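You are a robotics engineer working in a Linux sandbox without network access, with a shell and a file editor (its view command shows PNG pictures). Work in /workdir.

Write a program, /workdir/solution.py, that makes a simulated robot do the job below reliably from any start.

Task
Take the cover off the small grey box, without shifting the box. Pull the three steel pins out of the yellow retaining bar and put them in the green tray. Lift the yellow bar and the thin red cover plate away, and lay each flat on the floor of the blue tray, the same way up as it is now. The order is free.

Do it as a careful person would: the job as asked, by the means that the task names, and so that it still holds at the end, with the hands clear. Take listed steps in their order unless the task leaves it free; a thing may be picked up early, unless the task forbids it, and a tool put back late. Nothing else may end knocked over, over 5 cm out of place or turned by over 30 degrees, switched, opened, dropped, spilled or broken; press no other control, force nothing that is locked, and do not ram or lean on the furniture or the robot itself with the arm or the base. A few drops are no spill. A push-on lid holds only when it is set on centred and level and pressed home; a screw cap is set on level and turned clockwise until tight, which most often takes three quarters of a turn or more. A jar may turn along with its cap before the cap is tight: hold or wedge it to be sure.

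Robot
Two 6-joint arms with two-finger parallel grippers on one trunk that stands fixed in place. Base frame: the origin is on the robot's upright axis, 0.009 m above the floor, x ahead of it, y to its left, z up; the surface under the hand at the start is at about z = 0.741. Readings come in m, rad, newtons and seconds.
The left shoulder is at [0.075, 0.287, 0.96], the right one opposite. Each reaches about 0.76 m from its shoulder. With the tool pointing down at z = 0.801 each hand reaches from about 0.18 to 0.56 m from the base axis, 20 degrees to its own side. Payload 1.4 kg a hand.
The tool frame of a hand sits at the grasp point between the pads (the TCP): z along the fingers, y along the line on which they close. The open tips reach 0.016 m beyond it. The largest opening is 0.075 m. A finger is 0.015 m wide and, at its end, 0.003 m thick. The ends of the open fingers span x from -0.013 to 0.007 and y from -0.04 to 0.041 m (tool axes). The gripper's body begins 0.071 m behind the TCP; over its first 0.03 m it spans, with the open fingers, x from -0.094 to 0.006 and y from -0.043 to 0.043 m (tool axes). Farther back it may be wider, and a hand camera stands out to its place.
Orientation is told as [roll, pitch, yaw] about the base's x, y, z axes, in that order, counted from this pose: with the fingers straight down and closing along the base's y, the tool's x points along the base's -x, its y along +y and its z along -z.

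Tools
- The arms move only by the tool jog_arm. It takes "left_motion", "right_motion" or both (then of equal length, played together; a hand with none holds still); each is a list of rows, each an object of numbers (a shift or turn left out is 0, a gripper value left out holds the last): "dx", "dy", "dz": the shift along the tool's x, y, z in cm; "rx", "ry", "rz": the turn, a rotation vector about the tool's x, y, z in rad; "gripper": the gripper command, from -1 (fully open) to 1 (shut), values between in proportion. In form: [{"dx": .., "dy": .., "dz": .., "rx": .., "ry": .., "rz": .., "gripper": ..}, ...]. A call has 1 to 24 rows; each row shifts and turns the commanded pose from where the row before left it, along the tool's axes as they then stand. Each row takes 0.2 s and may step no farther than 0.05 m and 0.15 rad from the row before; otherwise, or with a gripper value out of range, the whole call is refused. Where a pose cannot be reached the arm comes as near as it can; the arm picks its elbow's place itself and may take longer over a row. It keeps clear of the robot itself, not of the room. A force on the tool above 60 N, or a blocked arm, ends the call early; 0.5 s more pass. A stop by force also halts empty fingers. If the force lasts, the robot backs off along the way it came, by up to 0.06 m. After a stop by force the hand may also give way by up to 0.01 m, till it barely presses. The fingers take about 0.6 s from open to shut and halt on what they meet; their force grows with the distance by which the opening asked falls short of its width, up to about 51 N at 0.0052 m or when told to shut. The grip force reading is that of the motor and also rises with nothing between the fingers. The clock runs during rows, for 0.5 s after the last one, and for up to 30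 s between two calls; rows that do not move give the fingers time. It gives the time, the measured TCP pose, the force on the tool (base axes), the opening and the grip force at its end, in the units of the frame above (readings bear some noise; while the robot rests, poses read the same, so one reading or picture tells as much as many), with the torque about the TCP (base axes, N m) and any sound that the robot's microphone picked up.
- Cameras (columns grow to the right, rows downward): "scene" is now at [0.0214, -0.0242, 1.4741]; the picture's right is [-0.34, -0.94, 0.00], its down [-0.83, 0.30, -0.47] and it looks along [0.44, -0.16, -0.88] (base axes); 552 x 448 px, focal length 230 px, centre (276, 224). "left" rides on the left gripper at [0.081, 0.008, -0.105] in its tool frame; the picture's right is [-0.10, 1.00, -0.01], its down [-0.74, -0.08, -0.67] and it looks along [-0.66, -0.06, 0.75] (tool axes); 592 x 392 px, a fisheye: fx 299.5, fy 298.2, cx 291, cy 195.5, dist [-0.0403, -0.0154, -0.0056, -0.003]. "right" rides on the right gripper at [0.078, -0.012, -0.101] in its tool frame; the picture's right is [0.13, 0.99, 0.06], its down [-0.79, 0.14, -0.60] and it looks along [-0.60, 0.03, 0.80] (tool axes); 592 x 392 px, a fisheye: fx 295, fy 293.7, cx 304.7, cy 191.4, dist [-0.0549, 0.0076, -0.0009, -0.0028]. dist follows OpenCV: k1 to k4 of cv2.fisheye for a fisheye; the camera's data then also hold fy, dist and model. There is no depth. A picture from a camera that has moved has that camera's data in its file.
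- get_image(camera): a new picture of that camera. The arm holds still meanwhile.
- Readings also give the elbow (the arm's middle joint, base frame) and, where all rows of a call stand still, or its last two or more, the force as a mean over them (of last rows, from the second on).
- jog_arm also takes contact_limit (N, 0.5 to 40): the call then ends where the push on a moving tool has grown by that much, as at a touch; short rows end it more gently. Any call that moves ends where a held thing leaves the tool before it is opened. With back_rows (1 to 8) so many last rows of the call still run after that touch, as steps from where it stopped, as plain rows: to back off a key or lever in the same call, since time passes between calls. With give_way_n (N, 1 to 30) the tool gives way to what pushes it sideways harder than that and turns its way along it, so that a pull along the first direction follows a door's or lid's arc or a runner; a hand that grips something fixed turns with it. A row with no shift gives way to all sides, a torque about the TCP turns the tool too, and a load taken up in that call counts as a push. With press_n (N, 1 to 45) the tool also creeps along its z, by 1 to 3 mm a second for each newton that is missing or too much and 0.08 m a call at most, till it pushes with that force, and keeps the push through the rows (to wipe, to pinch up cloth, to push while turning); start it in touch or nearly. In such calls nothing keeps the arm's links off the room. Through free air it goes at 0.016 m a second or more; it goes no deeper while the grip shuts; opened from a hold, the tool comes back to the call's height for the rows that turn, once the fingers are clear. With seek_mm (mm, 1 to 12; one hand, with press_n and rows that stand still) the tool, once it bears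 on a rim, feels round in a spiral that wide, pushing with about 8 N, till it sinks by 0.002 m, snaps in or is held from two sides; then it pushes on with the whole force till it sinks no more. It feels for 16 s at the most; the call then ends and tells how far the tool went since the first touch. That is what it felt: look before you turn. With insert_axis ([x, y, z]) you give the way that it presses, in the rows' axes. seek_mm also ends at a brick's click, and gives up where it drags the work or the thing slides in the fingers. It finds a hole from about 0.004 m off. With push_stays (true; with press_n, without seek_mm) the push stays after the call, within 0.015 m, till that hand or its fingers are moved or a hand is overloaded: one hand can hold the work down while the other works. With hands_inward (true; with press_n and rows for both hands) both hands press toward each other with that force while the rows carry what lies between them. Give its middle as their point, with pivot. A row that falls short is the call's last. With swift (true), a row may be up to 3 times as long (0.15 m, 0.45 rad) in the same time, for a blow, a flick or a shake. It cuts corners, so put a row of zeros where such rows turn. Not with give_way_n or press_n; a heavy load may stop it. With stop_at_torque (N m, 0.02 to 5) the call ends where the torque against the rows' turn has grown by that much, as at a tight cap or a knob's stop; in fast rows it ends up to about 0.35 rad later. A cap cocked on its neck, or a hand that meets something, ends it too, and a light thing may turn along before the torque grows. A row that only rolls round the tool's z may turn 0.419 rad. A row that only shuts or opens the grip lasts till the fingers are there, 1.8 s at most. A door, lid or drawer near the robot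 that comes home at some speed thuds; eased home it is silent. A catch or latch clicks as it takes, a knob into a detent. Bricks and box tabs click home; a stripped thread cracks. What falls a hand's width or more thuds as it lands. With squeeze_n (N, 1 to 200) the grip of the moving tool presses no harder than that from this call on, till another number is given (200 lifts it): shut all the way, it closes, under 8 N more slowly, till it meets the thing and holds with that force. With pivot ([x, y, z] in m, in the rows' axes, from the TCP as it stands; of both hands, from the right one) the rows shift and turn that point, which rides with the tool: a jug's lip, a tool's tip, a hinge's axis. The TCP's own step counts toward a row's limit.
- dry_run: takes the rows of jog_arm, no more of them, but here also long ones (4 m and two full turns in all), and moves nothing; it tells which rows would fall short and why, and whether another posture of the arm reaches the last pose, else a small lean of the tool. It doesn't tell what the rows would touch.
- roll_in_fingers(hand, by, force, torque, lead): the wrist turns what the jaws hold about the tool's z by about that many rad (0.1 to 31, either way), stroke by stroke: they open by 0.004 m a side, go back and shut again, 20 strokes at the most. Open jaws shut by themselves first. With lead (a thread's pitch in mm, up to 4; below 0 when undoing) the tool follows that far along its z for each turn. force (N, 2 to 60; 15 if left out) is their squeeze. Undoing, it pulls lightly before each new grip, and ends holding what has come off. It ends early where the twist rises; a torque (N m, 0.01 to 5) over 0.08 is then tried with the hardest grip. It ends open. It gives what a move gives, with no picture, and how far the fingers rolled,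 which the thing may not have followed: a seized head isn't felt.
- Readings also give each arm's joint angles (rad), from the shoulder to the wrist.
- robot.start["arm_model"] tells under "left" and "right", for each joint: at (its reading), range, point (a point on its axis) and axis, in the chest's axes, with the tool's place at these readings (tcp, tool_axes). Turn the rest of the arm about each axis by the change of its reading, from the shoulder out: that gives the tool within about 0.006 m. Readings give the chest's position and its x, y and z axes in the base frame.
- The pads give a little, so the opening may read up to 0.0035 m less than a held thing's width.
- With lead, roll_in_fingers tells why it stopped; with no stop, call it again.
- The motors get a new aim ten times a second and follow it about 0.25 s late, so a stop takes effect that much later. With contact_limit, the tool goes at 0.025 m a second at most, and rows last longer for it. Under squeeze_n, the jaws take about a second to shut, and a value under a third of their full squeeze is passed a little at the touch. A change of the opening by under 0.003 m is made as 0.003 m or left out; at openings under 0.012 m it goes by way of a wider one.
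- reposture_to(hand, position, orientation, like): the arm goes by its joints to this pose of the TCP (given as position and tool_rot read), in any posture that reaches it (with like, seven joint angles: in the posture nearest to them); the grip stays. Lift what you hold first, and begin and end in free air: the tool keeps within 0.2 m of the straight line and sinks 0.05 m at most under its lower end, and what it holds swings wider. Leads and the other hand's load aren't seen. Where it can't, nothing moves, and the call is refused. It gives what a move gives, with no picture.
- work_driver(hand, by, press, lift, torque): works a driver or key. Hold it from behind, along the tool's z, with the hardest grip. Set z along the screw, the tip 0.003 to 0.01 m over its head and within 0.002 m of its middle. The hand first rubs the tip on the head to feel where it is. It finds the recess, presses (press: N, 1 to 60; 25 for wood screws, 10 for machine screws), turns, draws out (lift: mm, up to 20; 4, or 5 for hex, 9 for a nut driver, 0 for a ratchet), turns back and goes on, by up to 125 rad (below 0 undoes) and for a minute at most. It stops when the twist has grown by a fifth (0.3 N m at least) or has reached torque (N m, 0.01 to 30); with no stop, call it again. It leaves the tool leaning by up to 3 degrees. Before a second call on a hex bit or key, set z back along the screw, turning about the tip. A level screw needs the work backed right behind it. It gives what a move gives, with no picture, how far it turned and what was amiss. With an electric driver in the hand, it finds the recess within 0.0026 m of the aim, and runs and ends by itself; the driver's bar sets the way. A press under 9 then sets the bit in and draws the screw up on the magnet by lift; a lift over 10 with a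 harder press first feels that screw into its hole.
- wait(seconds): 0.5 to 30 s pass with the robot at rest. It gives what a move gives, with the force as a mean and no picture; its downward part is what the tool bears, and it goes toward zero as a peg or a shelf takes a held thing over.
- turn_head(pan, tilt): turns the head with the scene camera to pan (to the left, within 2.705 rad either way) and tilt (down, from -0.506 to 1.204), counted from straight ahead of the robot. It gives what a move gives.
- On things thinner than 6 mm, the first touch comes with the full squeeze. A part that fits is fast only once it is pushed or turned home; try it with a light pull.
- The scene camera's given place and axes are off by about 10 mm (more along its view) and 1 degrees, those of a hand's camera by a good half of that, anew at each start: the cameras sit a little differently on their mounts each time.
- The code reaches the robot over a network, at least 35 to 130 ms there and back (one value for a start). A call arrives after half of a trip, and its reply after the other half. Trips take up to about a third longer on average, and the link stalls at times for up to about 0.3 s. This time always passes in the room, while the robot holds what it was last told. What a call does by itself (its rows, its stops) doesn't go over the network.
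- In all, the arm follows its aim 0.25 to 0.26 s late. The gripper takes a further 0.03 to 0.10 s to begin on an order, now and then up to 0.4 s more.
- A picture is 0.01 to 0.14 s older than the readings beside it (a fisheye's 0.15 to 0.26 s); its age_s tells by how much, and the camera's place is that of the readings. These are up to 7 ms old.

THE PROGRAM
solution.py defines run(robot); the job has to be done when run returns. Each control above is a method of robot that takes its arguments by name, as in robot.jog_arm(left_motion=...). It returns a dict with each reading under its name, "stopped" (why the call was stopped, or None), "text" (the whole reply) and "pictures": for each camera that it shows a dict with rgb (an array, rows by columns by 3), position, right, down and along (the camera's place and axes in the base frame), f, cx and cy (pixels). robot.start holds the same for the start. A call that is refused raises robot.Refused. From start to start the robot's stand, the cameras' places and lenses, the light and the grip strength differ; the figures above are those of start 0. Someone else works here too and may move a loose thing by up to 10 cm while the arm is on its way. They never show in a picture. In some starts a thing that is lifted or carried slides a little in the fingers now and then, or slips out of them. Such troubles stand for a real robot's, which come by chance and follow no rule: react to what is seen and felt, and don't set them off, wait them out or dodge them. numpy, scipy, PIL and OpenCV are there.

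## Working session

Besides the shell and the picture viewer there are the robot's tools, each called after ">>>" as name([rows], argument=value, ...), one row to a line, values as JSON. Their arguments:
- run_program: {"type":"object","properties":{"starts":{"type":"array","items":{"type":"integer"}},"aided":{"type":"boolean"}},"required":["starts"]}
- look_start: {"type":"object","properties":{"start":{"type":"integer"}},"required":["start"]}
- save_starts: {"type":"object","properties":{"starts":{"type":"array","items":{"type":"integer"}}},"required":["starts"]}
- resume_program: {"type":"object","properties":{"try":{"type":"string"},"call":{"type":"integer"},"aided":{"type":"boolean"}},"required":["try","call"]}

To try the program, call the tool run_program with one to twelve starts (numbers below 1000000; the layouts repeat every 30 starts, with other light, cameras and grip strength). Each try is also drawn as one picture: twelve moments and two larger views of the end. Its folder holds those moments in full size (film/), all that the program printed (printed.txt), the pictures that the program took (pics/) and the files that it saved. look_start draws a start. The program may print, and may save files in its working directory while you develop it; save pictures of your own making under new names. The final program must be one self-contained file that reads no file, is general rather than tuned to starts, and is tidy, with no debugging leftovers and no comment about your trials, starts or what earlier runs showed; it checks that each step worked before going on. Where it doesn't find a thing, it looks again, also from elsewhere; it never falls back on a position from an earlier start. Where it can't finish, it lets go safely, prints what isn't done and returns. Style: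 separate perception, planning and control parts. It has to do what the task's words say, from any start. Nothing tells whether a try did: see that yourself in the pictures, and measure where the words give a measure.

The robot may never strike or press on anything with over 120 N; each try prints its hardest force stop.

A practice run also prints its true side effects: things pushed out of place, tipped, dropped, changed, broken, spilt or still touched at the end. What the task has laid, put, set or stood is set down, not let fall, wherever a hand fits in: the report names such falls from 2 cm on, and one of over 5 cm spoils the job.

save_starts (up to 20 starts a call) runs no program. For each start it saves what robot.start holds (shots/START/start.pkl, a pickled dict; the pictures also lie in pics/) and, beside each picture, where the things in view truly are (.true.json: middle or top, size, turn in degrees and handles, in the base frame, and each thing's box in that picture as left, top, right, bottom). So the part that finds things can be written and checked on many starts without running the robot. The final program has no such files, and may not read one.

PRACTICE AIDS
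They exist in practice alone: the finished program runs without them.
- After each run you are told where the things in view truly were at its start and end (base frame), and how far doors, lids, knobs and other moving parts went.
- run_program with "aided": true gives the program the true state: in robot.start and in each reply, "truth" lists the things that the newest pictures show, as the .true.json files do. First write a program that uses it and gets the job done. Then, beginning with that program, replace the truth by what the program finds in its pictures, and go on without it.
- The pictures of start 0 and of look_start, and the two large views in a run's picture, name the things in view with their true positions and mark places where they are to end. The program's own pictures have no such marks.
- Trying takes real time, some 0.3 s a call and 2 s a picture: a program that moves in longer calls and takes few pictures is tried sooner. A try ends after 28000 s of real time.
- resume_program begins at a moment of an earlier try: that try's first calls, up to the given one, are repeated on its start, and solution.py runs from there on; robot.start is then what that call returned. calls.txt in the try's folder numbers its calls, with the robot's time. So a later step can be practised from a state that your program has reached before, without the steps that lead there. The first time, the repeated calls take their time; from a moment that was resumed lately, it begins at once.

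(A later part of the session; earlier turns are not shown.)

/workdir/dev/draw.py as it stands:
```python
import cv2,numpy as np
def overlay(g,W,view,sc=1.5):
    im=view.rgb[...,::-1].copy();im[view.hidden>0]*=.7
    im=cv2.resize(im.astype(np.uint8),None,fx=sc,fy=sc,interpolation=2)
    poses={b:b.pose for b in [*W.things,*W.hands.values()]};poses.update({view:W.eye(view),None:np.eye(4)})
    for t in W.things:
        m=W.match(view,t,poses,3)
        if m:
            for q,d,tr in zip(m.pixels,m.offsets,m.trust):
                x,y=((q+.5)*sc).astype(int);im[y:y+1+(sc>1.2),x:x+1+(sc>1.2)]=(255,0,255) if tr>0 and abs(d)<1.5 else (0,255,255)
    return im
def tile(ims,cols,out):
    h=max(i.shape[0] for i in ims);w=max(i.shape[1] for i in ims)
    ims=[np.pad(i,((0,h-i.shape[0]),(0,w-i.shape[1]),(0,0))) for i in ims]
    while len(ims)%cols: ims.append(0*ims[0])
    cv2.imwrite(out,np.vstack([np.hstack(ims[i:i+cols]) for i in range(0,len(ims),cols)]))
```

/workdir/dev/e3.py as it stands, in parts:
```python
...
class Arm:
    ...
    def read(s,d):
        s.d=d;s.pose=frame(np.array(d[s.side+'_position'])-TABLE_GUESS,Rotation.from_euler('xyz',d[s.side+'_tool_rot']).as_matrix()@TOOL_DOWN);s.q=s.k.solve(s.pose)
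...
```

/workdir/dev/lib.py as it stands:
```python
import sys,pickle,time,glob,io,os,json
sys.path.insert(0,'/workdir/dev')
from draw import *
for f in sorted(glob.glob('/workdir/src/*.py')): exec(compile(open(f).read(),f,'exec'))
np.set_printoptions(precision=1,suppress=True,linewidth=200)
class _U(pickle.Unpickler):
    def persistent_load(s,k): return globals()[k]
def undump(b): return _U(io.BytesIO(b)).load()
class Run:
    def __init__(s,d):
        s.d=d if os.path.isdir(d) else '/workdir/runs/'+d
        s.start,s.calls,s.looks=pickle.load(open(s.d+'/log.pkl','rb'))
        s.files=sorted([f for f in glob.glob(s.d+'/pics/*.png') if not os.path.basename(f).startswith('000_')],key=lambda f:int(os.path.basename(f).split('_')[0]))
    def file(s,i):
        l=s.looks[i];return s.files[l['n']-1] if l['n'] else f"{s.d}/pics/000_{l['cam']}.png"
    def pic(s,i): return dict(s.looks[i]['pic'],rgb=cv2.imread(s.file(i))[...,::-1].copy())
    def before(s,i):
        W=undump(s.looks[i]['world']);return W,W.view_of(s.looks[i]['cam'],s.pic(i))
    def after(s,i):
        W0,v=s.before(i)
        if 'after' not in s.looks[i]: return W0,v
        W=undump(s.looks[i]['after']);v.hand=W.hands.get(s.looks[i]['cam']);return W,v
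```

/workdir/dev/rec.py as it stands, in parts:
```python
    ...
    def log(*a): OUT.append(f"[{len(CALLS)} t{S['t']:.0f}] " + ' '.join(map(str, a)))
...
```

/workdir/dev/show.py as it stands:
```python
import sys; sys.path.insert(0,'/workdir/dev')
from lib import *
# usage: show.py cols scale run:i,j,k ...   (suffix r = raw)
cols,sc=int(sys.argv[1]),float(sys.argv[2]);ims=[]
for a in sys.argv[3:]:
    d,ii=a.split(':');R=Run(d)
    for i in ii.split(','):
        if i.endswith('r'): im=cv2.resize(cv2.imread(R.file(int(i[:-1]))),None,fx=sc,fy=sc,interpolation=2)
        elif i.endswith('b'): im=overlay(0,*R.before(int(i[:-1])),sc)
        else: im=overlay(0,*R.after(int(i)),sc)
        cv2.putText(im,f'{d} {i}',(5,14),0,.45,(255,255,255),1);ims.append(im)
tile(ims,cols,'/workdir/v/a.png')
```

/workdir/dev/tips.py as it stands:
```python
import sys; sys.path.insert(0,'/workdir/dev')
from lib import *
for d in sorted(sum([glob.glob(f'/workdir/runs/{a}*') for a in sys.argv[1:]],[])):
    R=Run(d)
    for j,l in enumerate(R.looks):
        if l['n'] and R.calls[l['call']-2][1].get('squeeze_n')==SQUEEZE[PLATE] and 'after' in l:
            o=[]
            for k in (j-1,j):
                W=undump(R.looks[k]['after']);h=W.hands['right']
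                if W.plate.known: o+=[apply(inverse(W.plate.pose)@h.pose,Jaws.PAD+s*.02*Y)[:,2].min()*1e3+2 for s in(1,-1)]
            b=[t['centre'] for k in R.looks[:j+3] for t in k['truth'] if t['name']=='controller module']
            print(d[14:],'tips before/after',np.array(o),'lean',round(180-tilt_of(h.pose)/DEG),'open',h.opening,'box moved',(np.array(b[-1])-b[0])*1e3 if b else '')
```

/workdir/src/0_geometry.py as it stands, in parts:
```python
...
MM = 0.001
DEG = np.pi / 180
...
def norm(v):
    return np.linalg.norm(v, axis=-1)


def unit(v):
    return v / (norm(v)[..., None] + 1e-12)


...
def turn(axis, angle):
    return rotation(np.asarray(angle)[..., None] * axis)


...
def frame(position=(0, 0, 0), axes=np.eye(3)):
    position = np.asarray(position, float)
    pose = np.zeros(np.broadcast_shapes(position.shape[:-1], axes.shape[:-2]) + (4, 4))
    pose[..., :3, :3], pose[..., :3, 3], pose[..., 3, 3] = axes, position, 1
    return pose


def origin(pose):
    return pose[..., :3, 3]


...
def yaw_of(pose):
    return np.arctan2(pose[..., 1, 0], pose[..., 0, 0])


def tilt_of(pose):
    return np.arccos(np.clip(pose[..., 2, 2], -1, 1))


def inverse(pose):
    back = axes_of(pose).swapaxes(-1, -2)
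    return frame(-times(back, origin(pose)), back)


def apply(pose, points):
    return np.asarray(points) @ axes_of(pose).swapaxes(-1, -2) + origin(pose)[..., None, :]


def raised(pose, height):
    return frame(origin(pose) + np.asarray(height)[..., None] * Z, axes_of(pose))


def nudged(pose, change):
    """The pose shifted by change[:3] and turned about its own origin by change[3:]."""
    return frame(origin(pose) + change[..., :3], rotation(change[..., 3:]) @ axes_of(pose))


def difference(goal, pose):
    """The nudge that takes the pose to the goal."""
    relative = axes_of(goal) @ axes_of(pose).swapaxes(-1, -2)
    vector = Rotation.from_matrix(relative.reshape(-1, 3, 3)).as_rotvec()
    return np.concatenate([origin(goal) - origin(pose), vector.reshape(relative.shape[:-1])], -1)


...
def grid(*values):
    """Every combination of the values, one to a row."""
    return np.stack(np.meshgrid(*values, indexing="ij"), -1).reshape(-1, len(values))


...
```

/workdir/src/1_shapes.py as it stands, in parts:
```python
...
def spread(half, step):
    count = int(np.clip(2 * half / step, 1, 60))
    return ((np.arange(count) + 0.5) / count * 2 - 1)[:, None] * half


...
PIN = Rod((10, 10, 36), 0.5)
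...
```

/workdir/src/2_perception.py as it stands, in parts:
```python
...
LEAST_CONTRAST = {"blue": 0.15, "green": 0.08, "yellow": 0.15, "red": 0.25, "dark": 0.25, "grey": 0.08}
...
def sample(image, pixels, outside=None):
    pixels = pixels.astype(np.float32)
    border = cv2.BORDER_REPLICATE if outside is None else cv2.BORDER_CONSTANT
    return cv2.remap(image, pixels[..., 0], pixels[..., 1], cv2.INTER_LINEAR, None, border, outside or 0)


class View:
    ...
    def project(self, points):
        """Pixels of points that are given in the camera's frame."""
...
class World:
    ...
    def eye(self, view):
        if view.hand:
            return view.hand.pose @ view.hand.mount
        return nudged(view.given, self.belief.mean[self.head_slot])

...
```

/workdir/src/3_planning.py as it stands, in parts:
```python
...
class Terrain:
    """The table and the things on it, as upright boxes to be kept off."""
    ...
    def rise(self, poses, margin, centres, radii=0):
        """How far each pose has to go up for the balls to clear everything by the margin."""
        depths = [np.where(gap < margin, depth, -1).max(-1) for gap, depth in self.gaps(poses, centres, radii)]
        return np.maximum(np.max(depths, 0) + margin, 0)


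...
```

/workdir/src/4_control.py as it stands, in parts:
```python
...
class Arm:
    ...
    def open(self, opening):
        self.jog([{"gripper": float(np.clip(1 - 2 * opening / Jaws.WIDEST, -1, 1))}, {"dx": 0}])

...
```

```bash
cd /workdir && OMP_NUM_THREADS=1 python3 dev/tips.py 014; for s in 7 12 13; do echo; grep -A14 'plan_pick red' runs/014_start$s/log.txt | cut -c1-200; done
```

```text
014_start0 tips before/after [1.6 1.6 1.6 1.6] lean 20 open 0.0391 box moved [0. 0. 0.]
014_start1 tips before/after [1.2 1.3 1.9 2. ] lean 40 open 0.0391 box moved [-1.  0.  0.]
014_start10 tips before/after [1.4 1.4 1.5 1.7] lean 36 open 0.0391 box moved [0. 0. 0.]
014_start11 tips before/after [2.1 2.  0.7 0.7] lean 25 open 0.0393 box moved [0. 1. 0.]
014_start12 tips before/after [1.3 1.3 1.8 1.7] lean 30 open 0.0391 box moved [0. 0. 0.]
014_start13 tips before/after [2.1 2.2 3.3 3.3] lean 30 open 0.039 box moved [0. 0. 0.]
014_start2 tips before/after [2.1 2.1 2.6 2.7] lean 35 open 0.0392 box moved [0. 0. 0.]
014_start3 tips before/after [1.9 1.8 2.1 2.1] lean 20 open 0.039 box moved [0. 0. 0.]
014_start5 tips before/after [1.4 1.3 1.6 1.7] lean 30 open 0.0392 box moved [0. 0. 0.]
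014_start7 tips before/after [1.9 1.8 3.8 3.8] lean 25 open 0.0 box moved [0. 0. 0.]
014_start8 tips before/after [1.5 1.4 1.4 1.4] lean 20 open 0.0391 box moved [0. 0. 0.]
014_start9 tips before/after [1.1 1.1 0.9 1. ] lean 20 open 0.0391 box moved [0. 0. 0.]

[148 t227] plan_pick red plate right cost 1.52 w 40/60 lean 25/25 head 46/46 grip [-1.8  0.  17. ] spot [-12.   6.  -1.] yaw 0 tilt 0 q3 1.27/0.91 cpu 0.5
[153 t234] look 41 ['_work', 'pick', 'look']  | gre:0.94/130 blu:0.99/125 gre:0.74/175 red:1.00/128
[158 t240] look 42 ['_work', 'pick', 'look']  | gre:0.94/130 blu:0.99/116 gre:0.76/183 red:1.00/136
[169 t255] look 43 ['_work', 'pick', 'look']  | gre:0.93/130 blu:0.99/117 gre:0.79/184 red:1.00/136
[170 t260] shut [(0.0, 31.4)]
[171 t260] look 44 ['_work', 'pick', 'look']  | gre:0.94/128 blu:0.99/116 gre:0.86/166 red:1.00/121
[174 t265] PRINT the fingers did not close on the red plate
[180 t274] look 45 ['_work', 'inspect', 'look']  | gre:0.97/39 blu:1.00/173 gre:0.75/150
[183 t279] look 46 ['_work', 'inspect', 'look']  | gre:1.00/167 blu:0.73/67 gre:0.84/134
[187 t287] look 47 ['run', 'run', '_work']  | gre:0.94/35 blu:0.95/39 gre:0.80/30
[187 t287] cpu 14.367147397

[128 t200] plan_pick red plate right cost 1.77 w 40/60 lean 30/30 head 43/28 grip [-3.2  0.  16.9] spot [-12.   0.  -1.] yaw -15 tilt 0 q3 1.23/0.95 cpu 0.4
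[132 t207] look 39 ['_work', 'pick', 'look']  | gre:1.00/127 blu:0.99/103 gre:0.78/144 red:1.00/128
[135 t210] look 40 ['_work', 'pick', 'look']  | gre:1.00/136 blu:0.96/106 gre:0.80/160 red:1.00/134
[138 t213] look 41 ['_work', 'pick', 'look']  | gre:1.00/136 blu:0.95/107 gre:0.79/166 red:1.00/134
[139 t216] shut [(0.0391, 13.2)]
[140 t216] look 42 ['_work', 'pick', 'look']  | gre:1.00/136 blu:0.96/107 gre:0.73/137 red:1.00/79
[144 t220] look 43 ['_work', 'pick', 'look']  | gre:1.00/133 blu:0.99/106 gre:0.93/113 red:1.00/76
[145 t223] STOPPED stopped in row 9 (right hand): the held thing left the tool; the commanded pose is now the measured one
[146 t224] PRINT stopped in row 9 (right hand): the held thing left the tool; the commanded pose is now the measured one
[152 t234] look 44 ['_work', 'inspect', 'look']  | gre:1.00/43 blu:1.00/175 gre:0.62/154
[155 t239] look 45 ['_work', 'inspect', 'look']  | gre:0.99/168 blu:0.77/57 gre:0.89/134
[159 t247] look 46 ['run', 'run', '_work']  | gre:1.00/36 blu:0.98/41 gre:0.94/34
[159 t247] cpu 12.71897753

[148 t233] plan_pick red plate right cost 1.72 w 40/60 lean 30/30 head 49/34 grip [-3.2  0.  16.9] spot [-6.  0. -1.] yaw -15 tilt 0 q3 1.36/0.92 cpu 0.5
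[152 t239] look 41 ['_work', 'pick', 'look']  | gre:0.98/129 blu:0.96/141 gre:0.68/167 red:1.00/124
[155 t242] look 42 ['_work', 'pick', 'look']  | gre:1.00/128 blu:0.95/141 gre:0.67/176 red:1.00/128
[160 t248] look 43 ['_work', 'pick', 'look']  | gre:0.99/127 blu:0.96/141 gre:0.64/178 red:1.00/128
[161 t251] shut [(0.039, 14.5)]
[162 t251] look 44 ['_work', 'pick', 'look']  | gre:1.00/127 blu:0.96/141 gre:0.61/155 red:0.99/84
[163 t254] STOPPED stopped in row 3 (right hand): the held thing left the tool; the commanded pose is now the measured one
[164 t255] PRINT stopped in row 3 (right hand): the held thing left the tool; the commanded pose is now the measured one
[170 t264] look 45 ['_work', 'inspect', 'look']  | gre:1.00/31 blu:1.00/172 gre:0.81/154
[173 t270] look 46 ['_work', 'inspect', 'look']  | gre:1.00/160 blu:0.93/72 gre:0.76/126
[177 t278] look 47 ['run', 'run', '_work']  | gre:1.00/35 blu:1.00/39 gre:0.94/34
[177 t278] cpu 14.192941046
```

```bash
cd /workdir && cat > dev/slide.py <<'E'
import sys; sys.path.insert(0,'/workdir/dev')
from lib import *
for d in sorted(sum([glob.glob(f'/workdir/runs/{a}*') for a in sys.argv[1:]],[])):
    R=Run(d);o={}
    for l in R.looks:
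        if 'after' in l:
            W=undump(l['after'])
            for p in [W.plate,W.bar,*W.pins]:
                if isinstance(p.holder,Hand): o.setdefault(p.name,[]).append(inverse(p.relative))
    print(d[14:],' '.join(f"{k[:3]}{k[-1]} {(origin(v[-1])-origin(v[0]))[2]*1e3:4.1f}/{norm(difference(v[-1],v[0])[3:])/DEG:.0f}" if len(v)>1 else k[:3]+' LOST' for k,v in o.items()))
E
OMP_NUM_THREADS=1 python3 dev/slide.py 008 009 013; OMP_NUM_THREADS=1 python3 dev/tips.py 009_start4 009_start6 013_start24
```

```text
008_start0 pin1  0.1/0 pin2  0.2/1 pin3 -0.1/0 yelr -0.4/0 rede -0.1/1
008_start1 pin1  0.3/1 pin2 -0.6/0 pin3  0.1/1 yelr  0.0/0 rede  0.0/1
009_start10 pin1 -0.1/1 pin2 -0.1/0 pin3 -1.1/0 yelr -0.2/1 rede -0.2/0
009_start11 pin1  0.0/0 pin2 -0.2/0 pin3 -0.1/0 yelr  0.3/1 rede -0.1/1
009_start12 pin1  0.2/1 pin2 -0.3/0 pin3 -0.1/0 yelr  5.5/1 rede -0.2/1
009_start13 pin1 -0.5/1 pin2 -0.6/0 pin3 -0.0/1 yelr -0.2/0 rede  0.1/1
009_start2 pin1 -1.4/1 pin3 -0.1/0 yelr  0.4/0 rede -0.1/1
009_start3 pin1  0.4/1 pin2  0.0/0 pin3 -0.3/0 yelr -0.1/0 rede  0.1/0
009_start4 pin1 -0.0/0 pin2 -0.0/0 pin3  0.5/1 yel LOST red LOST
009_start5 pin1  0.0/1 pin2 -1.0/0 pin3 -0.2/0 yelr -0.2/0 rede -0.5/1
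009_start6 pin1  0.3/0 pin2 -0.2/1 pin3  0.1/1 yelr -0.7/1 red LOST
009_start7 pin1  0.2/1 pin2  0.7/0 pin3  0.1/1 yelr -0.1/0 rede -0.3/1
009_start8 pin1  0.2/1 pin2 -0.1/1 pin3 -0.1/1 yelr -0.6/0 rede  0.5/1
009_start9 pin1  0.0/0 pin2 -0.0/1 pin3  0.2/1 yelr -0.2/1 rede -0.7/1
013_start14 pin1 -0.2/1 pin2 -0.5/1 pin3  0.2/0 yelr -0.3/0 rede  0.1/1
013_start15 pin1  0.2/1 pin2 -0.7/0 pin3 -0.1/1 yelr -0.3/0 rede  0.3/1
013_start16 pin1  0.2/0 pin2 -0.3/0 pin3 -0.1/0 yelr -0.0/0 red LOST
013_start17 pin1 -0.1/0 pin2 -0.4/0 pin3 -0.3/0 yelr -0.4/0 rede  0.2/0
013_start18 pin1  0.0/0 pin2  0.7/1 pin3  0.4/2 yelr -0.2/0 rede  0.4/1
013_start19 pin1  0.5/1 pin2 -0.5/0 pin3  0.4/1 yelr -0.1/0 rede  0.2/1
013_start20 pin1 -0.1/1 pin2  0.4/0 pin3 -0.1/1 yelr  4.2/0 rede -0.1/0
013_start21 pin1  0.0/0 pin2 -0.1/0 pin3 -0.3/1 yelr  0.1/0 rede -0.1/0
013_start22 pin1  0.4/0 pin2 -0.1/0 pin3 -0.1/1 yelr  1.1/0 rede  0.0/1
013_start23 pin1 -0.8/0 pin2 -0.6/1 pin3 -0.0/0 yelr -1.0/1 rede -0.1/0
013_start24 pin1  0.2/1 pin2 -0.4/0 pin3 -0.6/0 yelr -0.1/0 red LOST
013_start25 pin1  0.2/1 pin2 -0.9/0 pin3 -0.1/1 yelr  0.1/0 rede -0.2/0
009_start4 tips before/after [3.5 3.5 1.1 1.2] lean 25 open 0.039 box moved [0. 0. 0.]
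009_start6 tips before/after [5.1 4.8 1.  0.8] lean 25 open 0.0592 box moved [2. 1. 0.]
013_start24 tips before/after [1.3 1.2 1.8 1.7] lean 30 open 0.039 box moved [0. 0. 0.]
```

```bash
cd /workdir && cat > dev/last.py <<'E'
import sys,pickle,glob,os
for d in sorted(sum([glob.glob(f'/workdir/runs/{a}*') for a in sys.argv[1:]],[])):
    st,C,L=pickle.load(open(d+'/log.pkl','rb'));last={}
    for c in C:
        for t in c[2].get('truth',[]):
            if 'centre' in t: last[t['name']]=t
    z=last['controller module']['foot_top_z'][0]
    print(os.path.basename(d),len(L),*[f"{n[-6:]} tilt {last[n]['tilt']} z {(last[n]['centre'][2]-z)*1e3:.0f}" for n in('dowel pin holder','blank plate')])
E
python3 dev/last.py 014
```

```text
014_start0 53 holder tilt 0 z 8  plate tilt 0 z 6
014_start1 53 holder tilt 180 z 8  plate tilt 3 z 18
014_start10 54 holder tilt 90 z 12  plate tilt 132 z 16
014_start11 53 holder tilt 180 z 8  plate tilt 33 z 13
014_start12 47 holder tilt 90 z 12  plate tilt 90 z 20
014_start13 48 holder tilt 90 z 12  plate tilt 0 z 62
014_start2 52 holder tilt 90 z 12  plate tilt 158 z 9
014_start3 53 holder tilt 90 z 13  plate tilt 180 z 6
014_start5 50 holder tilt 180 z 8  plate tilt 0 z 18
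014_start7 48 holder tilt 90 z 12  plate tilt 0 z 62
014_start8 53 holder tilt 0 z 8  plate tilt 17 z 11
014_start9 51 holder tilt 4 z 17  plate tilt 0 z 2
```

```bash
cd /workdir && cat > dev/crop.py <<'E'
import sys; sys.path.insert(0,'/workdir/dev')
from lib import *
# crop.py cols half scale truthname run:i,j
cols,half,sc,name=int(sys.argv[1]),int(sys.argv[2]),float(sys.argv[3]),sys.argv[4];ims=[]
for a in sys.argv[5:]:
    d,ii=a.split(':');R=Run(d)
    for i in map(int,ii.split(',')):
        W,v=R.after(i);T=[t for l in R.looks[:i%len(R.looks)+1] for t in l['truth'] if t['name']==name and 'centre' in t][-1]
        z=[t for l in R.looks for t in l['truth'] if t['name']=='controller module'][0]['foot_top_z'][0]
        p=v.project(apply(inverse(W.eye(v)),[np.array(T['centre'])-z*Z]))[0]
        im=cv2.getRectSubPix(cv2.imread(R.file(i)),(2*half,2*half),tuple(map(float,p)))
        im=cv2.resize(im,None,fx=sc,fy=sc,interpolation=2);cv2.putText(im,f'{d} {i} tilt {T["tilt"]}',(5,14),0,.45,(255,255,255),1);ims.append(im)
tile(ims,cols,'/workdir/v/a.png')
E
OMP_NUM_THREADS=1 python3 dev/crop.py 4 80 2.3 'blank plate' 014_start3:-6,-4 014_start0:-6,-4 014_start2:-5 014_start10:-5 014_start11:-5 014_start1:-5 014_start5:-5 014_start8:-5 014_start9:-5 014_start12:-3
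```

```text
(no output)
```

View /workdir/v/a.png

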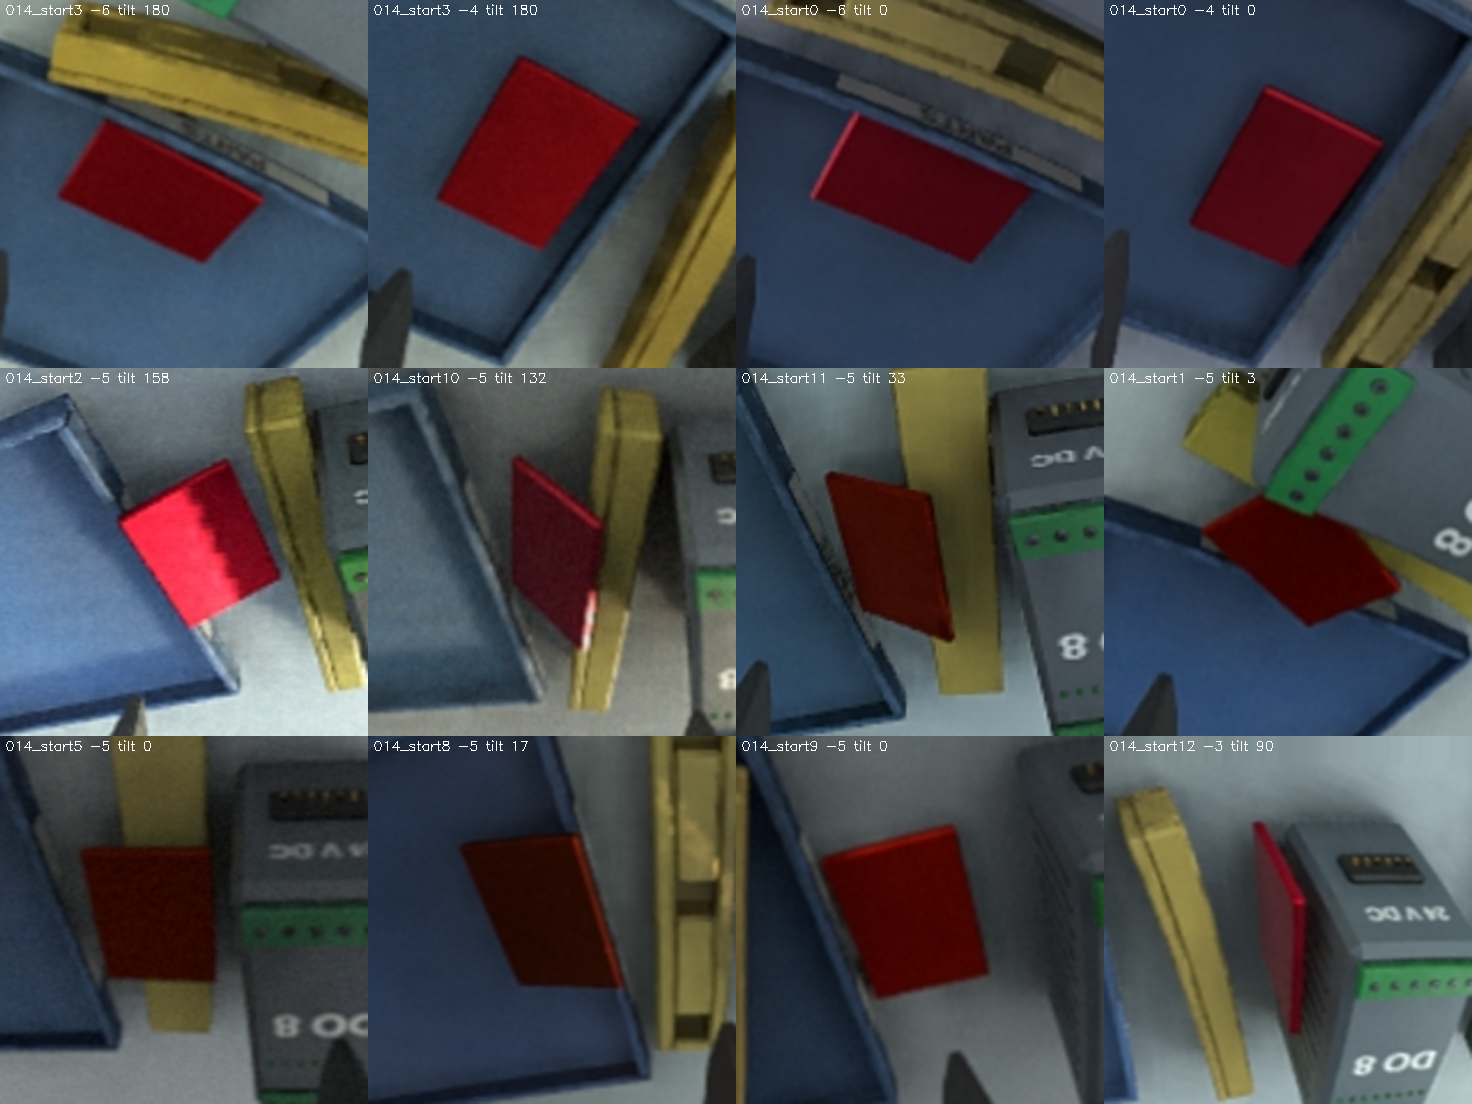

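```bash
cd /workdir && grep -n -A4 DROP runs/014_start11/log.txt | cut -c1-60 | head -32; OMP_NUM_THREADS=1 python3 dev/show.py 3 0.95 014_start11:-2r 014_start2:-2r 014_start9:-2r 014_start8:-2r 014_start7:-2r 014_start0:-2r
```

```text
12:[34 t57] PRINT DROP pin 1 0.75 [379.   42.1  61.5]
13-[37 t60] look 11 ['run', '_work', 'look']  | gre:1.00/216
14-[40 t65] look 12 ['run', '_work', 'look']  | gre:1.00/174
15-[43 t70] look 13 ['run', '_work', 'look']  | gre:0.99/155
16-[47 t76] look 14 ['run', '_work', 'look']  | gre:1.00/123
--
23:[61 t100] PRINT DROP pin 2 0.25 [467.2  50.5 110.2]
24-[64 t103] look 19 ['run', '_work', 'look']  | gre:1.00/11
25-[67 t107] look 20 ['run', '_work', 'look']  | gre:1.00/16
26-[70 t112] look 21 ['run', '_work', 'look']  | gre:1.00/11
27-[73 t117] look 22 ['run', '_work', 'look']  | gre:1.00/13
--
35:[90 t145] PRINT DROP pin 3 0.61 [404.1  41.3  67.8]
36-[93 t148] look 28 ['run', '_work', 'look']  | gre:1.00/18
37-[96 t153] look 29 ['run', '_work', 'look']  | gre:1.00/16
38-[99 t157] look 30 ['run', '_work', 'look']  | gre:1.00/17
39-[102 t163] look 31 ['run', '_work', 'look']  | gre:1.00/1
--
47:[122 t195] PRINT DROP yellow bar 0.46 [532.3 -54.3  54.2]
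48-[125 t197] look 37 ['run', '_work', 'look']  | gre:0.92/6
49-[128 t202] look 38 ['run', '_work', 'look']  | gre:1.00/4
50-[131 t207] look 39 ['run', '_work', 'look']  | gre:1.00/1
51-[134 t212] look 40 ['run', '_work', 'look']  | gre:1.00/6
--
59:[155 t241] PRINT DROP red plate 0.33 [515.  -35.8  76. ]
60-[158 t243] look 46 ['run', '_work', 'look']  | gre:1.00/1
61-[161 t248] look 47 ['run', '_work', 'look']  | gre:1.00/6
62-[164 t252] look 48 ['run', '_work', 'look']  | gre:1.00/1
63-[167 t257] look 49 ['run', '_work', 'look']  | gre:1.00/9
```

View /workdir/v/a.png

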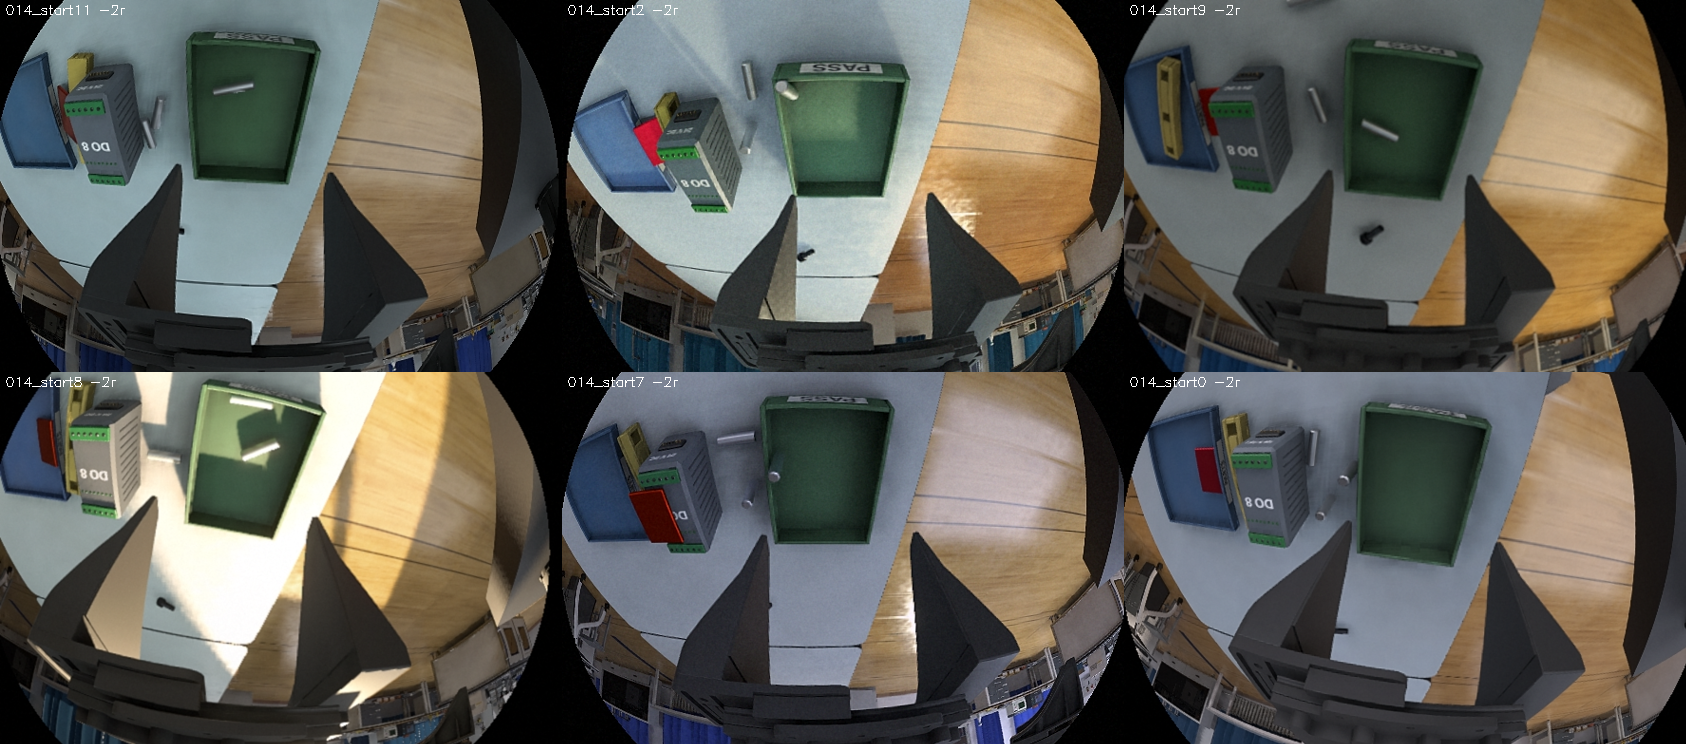

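```bash
cd /workdir && cat > dev/cases.py <<'E'
import sys; sys.path.insert(0,'/workdir/dev')
from lib import *
import re
NAMES={'pin':'dowel pin','yel':'dowel pin holder','red':'blank plate'}
def cases(pat,kind):
    for d in sorted(glob.glob(f'/workdir/runs/{pat}')):
        R=Run(d);L=open(d+'/log.txt').read().split('\n')
        for i,l in enumerate(L):
            if 'DROP '+kind in l:
                ids=[int(re.search(r'look (\d+)',x).group(1)) for x in L[i+2:i+5]]
                S=[R.after(j) for j in ids];W=S[-1][0]
                near=np.array(list(map(float,l.split('[')[-1][:-1].split())))*MM*[1,1,0]
                b=[t for k in R.looks[:ids[-1]+1] for t in k['truth'] if t['name']=='controller module'][-1]
                off=origin(W.box.pose)-b['centre']
                T={tuple(t['centre']):t for j in ids for t in R.looks[j]['truth'] if t['name']==NAMES[kind]}
                T=[dict(t,centre=t['centre']+off) for t in T.values()]
                name=l.split('DROP ')[1].split(' 0.')[0]
                yield os.path.basename(d),ids,W,[(v,w.eye(v)) for w,v in S],[p for p in W.parts if p.name==name][0],near,T
E
cat > /tmp/s1.py <<'E'
import sys; sys.path.insert(0,'/workdir/dev')
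from cases import *
def silhouette(shape,toward):
    pts,nrm=[],[]
    if shape is PIN: edges=[(np.broadcast_to(Z,toward.shape),shape.half[2]),(unit(np.cross(Z,toward)),shape.half[0])]
    else: edges=[(np.broadcast_to(a,toward.shape),h) for a,h in zip((X,Y,Z),shape.half)]
    for along,h in edges:
        for sign in (1,-1):
            n=sign*unit(np.cross(along,toward))
            far=np.sign(n.round(6))*shape.half
            if shape is PIN: far[:,:2]=unit(n[:,:2])*shape.half[:2]
            for t in spread(h,shape.half.max()/3):
                pts.append(far+t*along);nrm.append(n)
    return np.stack(pts,1),np.stack(nrm,1)
def score(sights,thing,poses,reach):
    total=0
    for view,eye in sights:
        into=inverse(eye)@poses
        p,n=silhouette(thing.shape,origin(inverse(into)))
        a,b=(view.project(apply(into,p+s*reach*n)) for s in(-1,1))
        drop=(sample(view.maps[thing.colour],a)-sample(view.maps[thing.colour],b))/LEAST_CONTRAST[thing.colour]
        if thing.colour=='grey': drop=np.abs(drop).max(-1)
        seen=(1-sample(view.hidden,a,1))*(1-sample(view.hidden,b,1))
        total=total+(np.tanh(drop/SAT)*seen).mean(1)
    return total/len(sights)
SAT=4
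rng=np.random.default_rng(0)
def seeds(sights,thing,near):
    pts=near+grid(np.arange(-150,151,6),np.arange(-150,151,6),np.arange(3,80,6))*MM
    v=0
    for view,eye in sights:
        px=view.project(apply(inverse(eye),pts)).reshape(-1,13,2);m=sample(view.maps[thing.colour],px).ravel()
        v=v+np.tanh((m-np.median(m))/LEAST_CONTRAST[thing.colour]/SAT)*(1-sample(view.hidden,px,1).ravel())
    top=pts[np.argsort(-v)[:300]]
    N=15000
    return frame(top[rng.integers(300,size=N)],Rotation.from_euler('xyz',rng.uniform(-1,1,(N,3))**[3,5,1]*[1.6,1.6,3.2]).as_matrix())
def refine(sights,thing,poses):
    for count,reach in zip((200,120,60,30,15,8,4,2,1,1),np.geomspace(5,1.2,10)*MM):
        poses=poses[np.argsort(-score(sights,thing,poses,reach))[:count]]
        h=thing.shape.half;sig=reach*np.r_[1,1,1,1/np.hypot(h[[1,0,0]],h[[2,2,1]])]
        for _ in range(2):
            k=max(20,600//count)
            ch=rng.normal(size=(count,k,6))*sig*rng.uniform(0,1.5,(count,k,6));ch[:,0]=0
            kids=poses[:,None]@nudged(np.eye(4),ch)
            s=score(sights,thing,kids.reshape(-1,4,4),reach).reshape(count,k)
            poses=kids[np.arange(count),s.argmax(1)]
    return poses[0],s.max()
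if __name__=='__main__':
  for kind in ('yel','red'):
    for d,ids,W,S,part,near,T in cases('014*',kind):
        t0=time.time();p,s=refine(S,part,seeds(S,part,near));t=T[-1]
        print(d,kind,f'{s:.2f}',(origin(p)-t['centre'])*1e3,f"tilt {tilt_of(p)/DEG:.0f} vs {t['tilt']} yaw err {(yaw_of(p)/DEG-t['yaw']+90)%180-90:.0f} cpu {time.time()-t0:.1f}")
E
OMP_NUM_THREADS=1 python3 /tmp/s1.py
```

```text
014_start0 yel 0.51 [-0.7 -2.6  3.8] tilt 44 vs 0 yaw err -1 cpu 0.5Traceback (most recent call last):
  File "/tmp/s1.py", line 51, in <module>
    t0=time.time();p,s=refine(S,part,seeds(S,part,near));t=T[-1]
                                                           ~^^^^
IndexError: list index out of range
```

```bash
cd /workdir && python3 - <<'E'
s=open('dev/cases.py').read()
s=s.replace("for j in ids for t in R.looks[j]['truth'] if","for c in R.calls[R.looks[ids[0]]['call']-4:R.looks[ids[-1]]['call']+14] for t in c[2].get('truth',[]) if")
open('dev/cases.py','w').write(s)
E
OMP_NUM_THREADS=1 python3 /tmp/s1.py
```

```text
014_start0 yel 0.51 [-0.7 -2.6  3.8] tilt 44 vs 0 yaw err -1 cpu 0.5Traceback (most recent call last):
  File "/tmp/s1.py", line 51, in <module>
    t0=time.time();p,s=refine(S,part,seeds(S,part,near));t=T[-1]
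                                                           ~^^^^
IndexError: list index out of range
```

```bash
cd /workdir && python3 - <<'E'
s=open('dev/cases.py').read()
s=s.replace("R.looks[ids[-1]]['call']+14]","R.looks[ids[-1]]['call']+(14 if kind=='pin' else 99)]")
open('dev/cases.py','w').write(s)
E
OMP_NUM_THREADS=1 python3 /tmp/s1.py; grep -A4 'DROP yel' runs/014_start1/log.txt runs/014_start0/log.txt | cut -c1-70
```

```text
014_start0 yel 0.51 [-0.7 -2.6  3.8] tilt 44 vs 0 yaw err -1 cpu 0.5
014_start1 yel 0.37 [24.1  4.5 10.7] tilt 46 vs 180 yaw err -49 cpu 0.5
014_start10 yel 0.41 [-0.6 -0.7  1. ] tilt 90 vs 90 yaw err -0 cpu 0.5
014_start11 yel 0.61 [ 0.2 -0.6  0.7] tilt 7 vs 180 yaw err -0 cpu 0.5
014_start12 yel 0.54 [ 1.5 -0.7  0.5] tilt 90 vs 90 yaw err 0 cpu 0.5
014_start13 yel 0.40 [-0.1 -0.6  0.2] tilt 90 vs 90 yaw err -0 cpu 0.5
014_start2 yel 0.42 [ 1.2 -1.7  0.2] tilt 91 vs 90 yaw err 2 cpu 0.5
014_start3 yel 0.59 [-0.7 -2.6 -0.7] tilt 90 vs 90 yaw err -1 cpu 0.5
014_start5 yel 0.41 [1.1 0.7 0.6] tilt 1 vs 180 yaw err 0 cpu 0.5
014_start7 yel 0.46 [ 0.5 -0.2  0.2] tilt 91 vs 90 yaw err 0 cpu 0.5
014_start8 yel 0.51 [0.7 0.1 0.4] tilt 13 vs 0 yaw err -0 cpu 0.5
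014_start9 yel 0.83 [-0.8 -1.9 -0. ] tilt 6 vs 4 yaw err -1 cpu 0.5
014_start0 red 0.74 [-0.4 -2.2  0.6] tilt 9 vs 0 yaw err 0 cpu 0.7
014_start1 red 0.65 [ 1.3  0.3 -1.1] tilt 9 vs 3 yaw err 1 cpu 0.7
014_start10 red 0.37 [-1.8 -0.9  0.7] tilt 48 vs 132 yaw err -0 cpu 0.7
014_start11 red 0.63 [ 1.1 -0.2 -1.3] tilt 35 vs 33 yaw err -0 cpu 0.7
014_start2 red 0.60 [ 0.7 -0.  -0.9] tilt 21 vs 158 yaw err -0 cpu 0.7
014_start3 red 0.83 [-1.3 -2.5 -0.5] tilt 5 vs 180 yaw err -1 cpu 0.7
014_start5 red 0.48 [ 0.8 -0.1 -1. ] tilt 3 vs 0 yaw err -1 cpu 0.7
014_start8 red 0.71 [ 0.5  0.1 -0.5] tilt 20 vs 17 yaw err 0 cpu 0.7
014_start9 red 0.63 [ 0.3 -0.3 -1. ] tilt 3 vs 0 yaw err 0 cpu 0.7
runs/014_start1/log.txt:[123 t196] PRINT DROP yellow bar 0.48 [589.7 -
runs/014_start1/log.txt-[126 t198] look 36 ['run', '_work', 'look']  |
runs/014_start1/log.txt-[130 t205] look 37 ['run', '_work', 'look']  |
runs/014_start1/log.txt-[133 t210] look 38 ['run', '_work', 'look']  |
runs/014_start1/log.txt-[136 t214] look 39 ['run', '_work', 'look']  |
--
runs/014_start0/log.txt:[125 t209] PRINT DROP yellow bar 0.37 [504.1 -
runs/014_start0/log.txt-[128 t211] look 37 ['run', '_work', 'look']  |
runs/014_start0/log.txt-[132 t218] look 38 ['run', '_work', 'look']  |
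runs/014_start0/log.txt-[135 t223] look 39 ['run', '_work', 'look']  |
runs/014_start0/log.txt-[138 t228] look 40 ['run', '_work', 'look']  |
```

```bash
cd /workdir && cat > /tmp/s2.py <<'E'
import sys; sys.path.insert(0,'/tmp')
import s1
from s1 import *
def ground(W,pts):
    return Terrain(W.things).rise(frame(pts*[1,1,0]),1e-6,np.zeros((1,3)))
def rested(W,thing,poses):
    low=np.abs(poses[:,2,:3])@thing.shape.half
    return raised(poses,ground(W,origin(poses))+low-origin(poses)[:,2])
def refine(W,sights,thing,poses,level,top=5):
    for count,reach in zip((300,200,120,80,50,30,20,10,4,1),np.geomspace(top,1.2,10)*MM):
        poses=poses[np.argsort(-np.concatenate([score(sights,thing,p,reach) for p in np.array_split(poses,len(poses)//20000+1)]))[:count]]
        h=thing.shape.half;sig=reach*np.r_[1,1,1,1/np.hypot(h[[1,0,0]],h[[2,2,1]])]
        for _ in range(2):
            k=max(20,1000//count)
            ch=rng.normal(size=(count,k,6))*rng.uniform(0,1.5,(count,k,6));ch[:,0]=0
            kids=nudged(poses[:,None],ch*reach*[1,1,0,0,0,1/h.max()]) if level else poses[:,None]@nudged(np.eye(4),ch*sig)
            s=score(sights,thing,kids.reshape(-1,4,4),reach).reshape(count,k)
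            poses=kids[np.arange(count),s.argmax(1)]
    return poses[0],s.max()
if __name__=='__main__':
  s1.SAT=float(sys.argv[1])
  for kind in ('yel','red'):
    for d,ids,W,S,part,near,T in cases('014*',kind):
        t0=time.time();sd=seeds(S,part,near);t=T[-1];o=''
        lv=frame(origin(sd),turn(Z,rng.uniform(0,7,len(sd)))@turn(X,rng.integers(2,size=len(sd))*np.pi/2))
        for level,st in ((1,rested(W,part,lv)),(0,sd)):
            p,s=refine(W,S,part,st,level)
            o+=f" | {s:.3f} {(origin(p)-t['centre'])*1e3} tilt {tilt_of(p)/DEG:.0f} dyaw {(yaw_of(p)/DEG-t['yaw']+90)%180-90:.0f}"
        print(d[9:],kind,t['tilt'],o,f"cpu {time.time()-t0:.1f}")
E
OMP_NUM_THREADS=1 python3 /tmp/s2.py 4
```

```text
0 yel 0  | 0.508 [-0.7 -1.1  0.1] tilt 0 dyaw -1 | 0.506 [-0.8 -2.4  3.4] tilt 41 dyaw -1 cpu 1.2
1 yel 180  | 0.230 [116.4  73.4  18.8] tilt 90 dyaw -81 | 0.388 [22.5  6.3 12.6] tilt 48 dyaw 85 cpu 1.2
10 yel 90  | 0.402 [-0.8 -0.8  0.5] tilt 90 dyaw -0 | 0.413 [-0.8 -1.1  1.2] tilt 90 dyaw -0 cpu 1.2
11 yel 180  | 0.576 [ 0.3 -0.4  0.1] tilt 0 dyaw -0 | 0.609 [ 0.2 -0.7  1. ] tilt 6 dyaw -0 cpu 1.1
12 yel 90  | 0.541 [ 1.7 -0.4  0.5] tilt 90 dyaw 0 | 0.541 [ 2.  -0.2  0.4] tilt 91 dyaw 0 cpu 1.2
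13 yel 90  | 0.388 [-0.4 -1.1  0.5] tilt 90 dyaw -0 | 0.397 [-0.3 -0.9  0.5] tilt 90 dyaw -0 cpu 1.2
2 yel 90  | 0.410 [ 1.1 -2.   0.5] tilt 90 dyaw 2 | 0.418 [ 1.1 -1.9  0.2] tilt 90 dyaw 2 cpu 1.2
3 yel 90  | 0.585 [-0.9 -2.7 -0.4] tilt 90 dyaw -1 | 0.593 [-0.9 -2.7 -0.4] tilt 89 dyaw -1 cpu 1.3
5 yel 180  | 0.404 [0.7 0.6 0. ] tilt 0 dyaw 0 | 0.414 [1.2 1.  0.2] tilt 1 dyaw 0 cpu 1.3
7 yel 90  | 0.454 [ 0.2 -0.4  0.6] tilt 90 dyaw 0 | 0.459 [0.6 0.1 0.2] tilt 90 dyaw 0 cpu 1.3
8 yel 0  | 0.515 [0.4 0.4 0. ] tilt 0 dyaw -0 | 0.516 [ 0.7  0.5 -0.3] tilt 2 dyaw -0 cpu 1.3
9 yel 4  | 0.572 [ 1.5 -2.6 -4.7] tilt 0 dyaw 1 | 0.835 [-0.5 -1.8 -0.2] tilt 7 dyaw -0 cpu 1.3
0 red 0  | 0.668 [-0.7 -1.8  0.4] tilt 0 dyaw -1 | 0.741 [-0.8 -2.1  1.3] tilt 9 dyaw 0 cpu 1.8
1 red 3  | 0.283 [ 14.4   9.4 -15.8] tilt 0 dyaw 1 | 0.647 [ 1.1  0.2 -1. ] tilt 8 dyaw 0 cpu 1.8
10 red 132  | 0.137 [-0.7 -0.2  4. ] tilt 90 dyaw 22 | 0.364 [-2.1 -0.7  0.9] tilt 48 dyaw 0 cpu 1.8
11 red 33  | 0.318 [  0.1   3.4 -10.9] tilt 0 dyaw -0 | 0.635 [ 0.6 -0.6 -0.6] tilt 35 dyaw 0 cpu 1.8
2 red 158  | 0.280 [ 3.5  1.5 -7. ] tilt 0 dyaw 2 | 0.599 [ 0.3 -0.2 -0.3] tilt 22 dyaw -0 cpu 1.8
3 red 180  | 0.763 [-1.9 -2.7  0.3] tilt 0 dyaw -1 | 0.828 [-1.1 -2.6 -0.9] tilt 6 dyaw -1 cpu 1.8
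5 red 0  | 0.194 [ 12.5   6.4 -16. ] tilt 0 dyaw 0 | 0.486 [ 1.   0.1 -1.2] tilt 3 dyaw -0 cpu 1.8
8 red 17  | 0.443 [ 0.8  2.5 -4.9] tilt 0 dyaw -1 | 0.718 [ 0.4  0.2 -0.1] tilt 20 dyaw -0 cpu 1.8
9 red 0  | 0.584 [-0.  -0.6  0.1] tilt 0 dyaw 0 | 0.632 [-0.1  0.1 -0.8] tilt 5 dyaw -1 cpu 1.9
```

```bash
cd /workdir && OMP_NUM_THREADS=1 python3 dev/show.py 3 0.9 014_start0:38,39,40 014_start1:37,38,39 014_start0:-6,-5,-4
```

```text
(no output)
```

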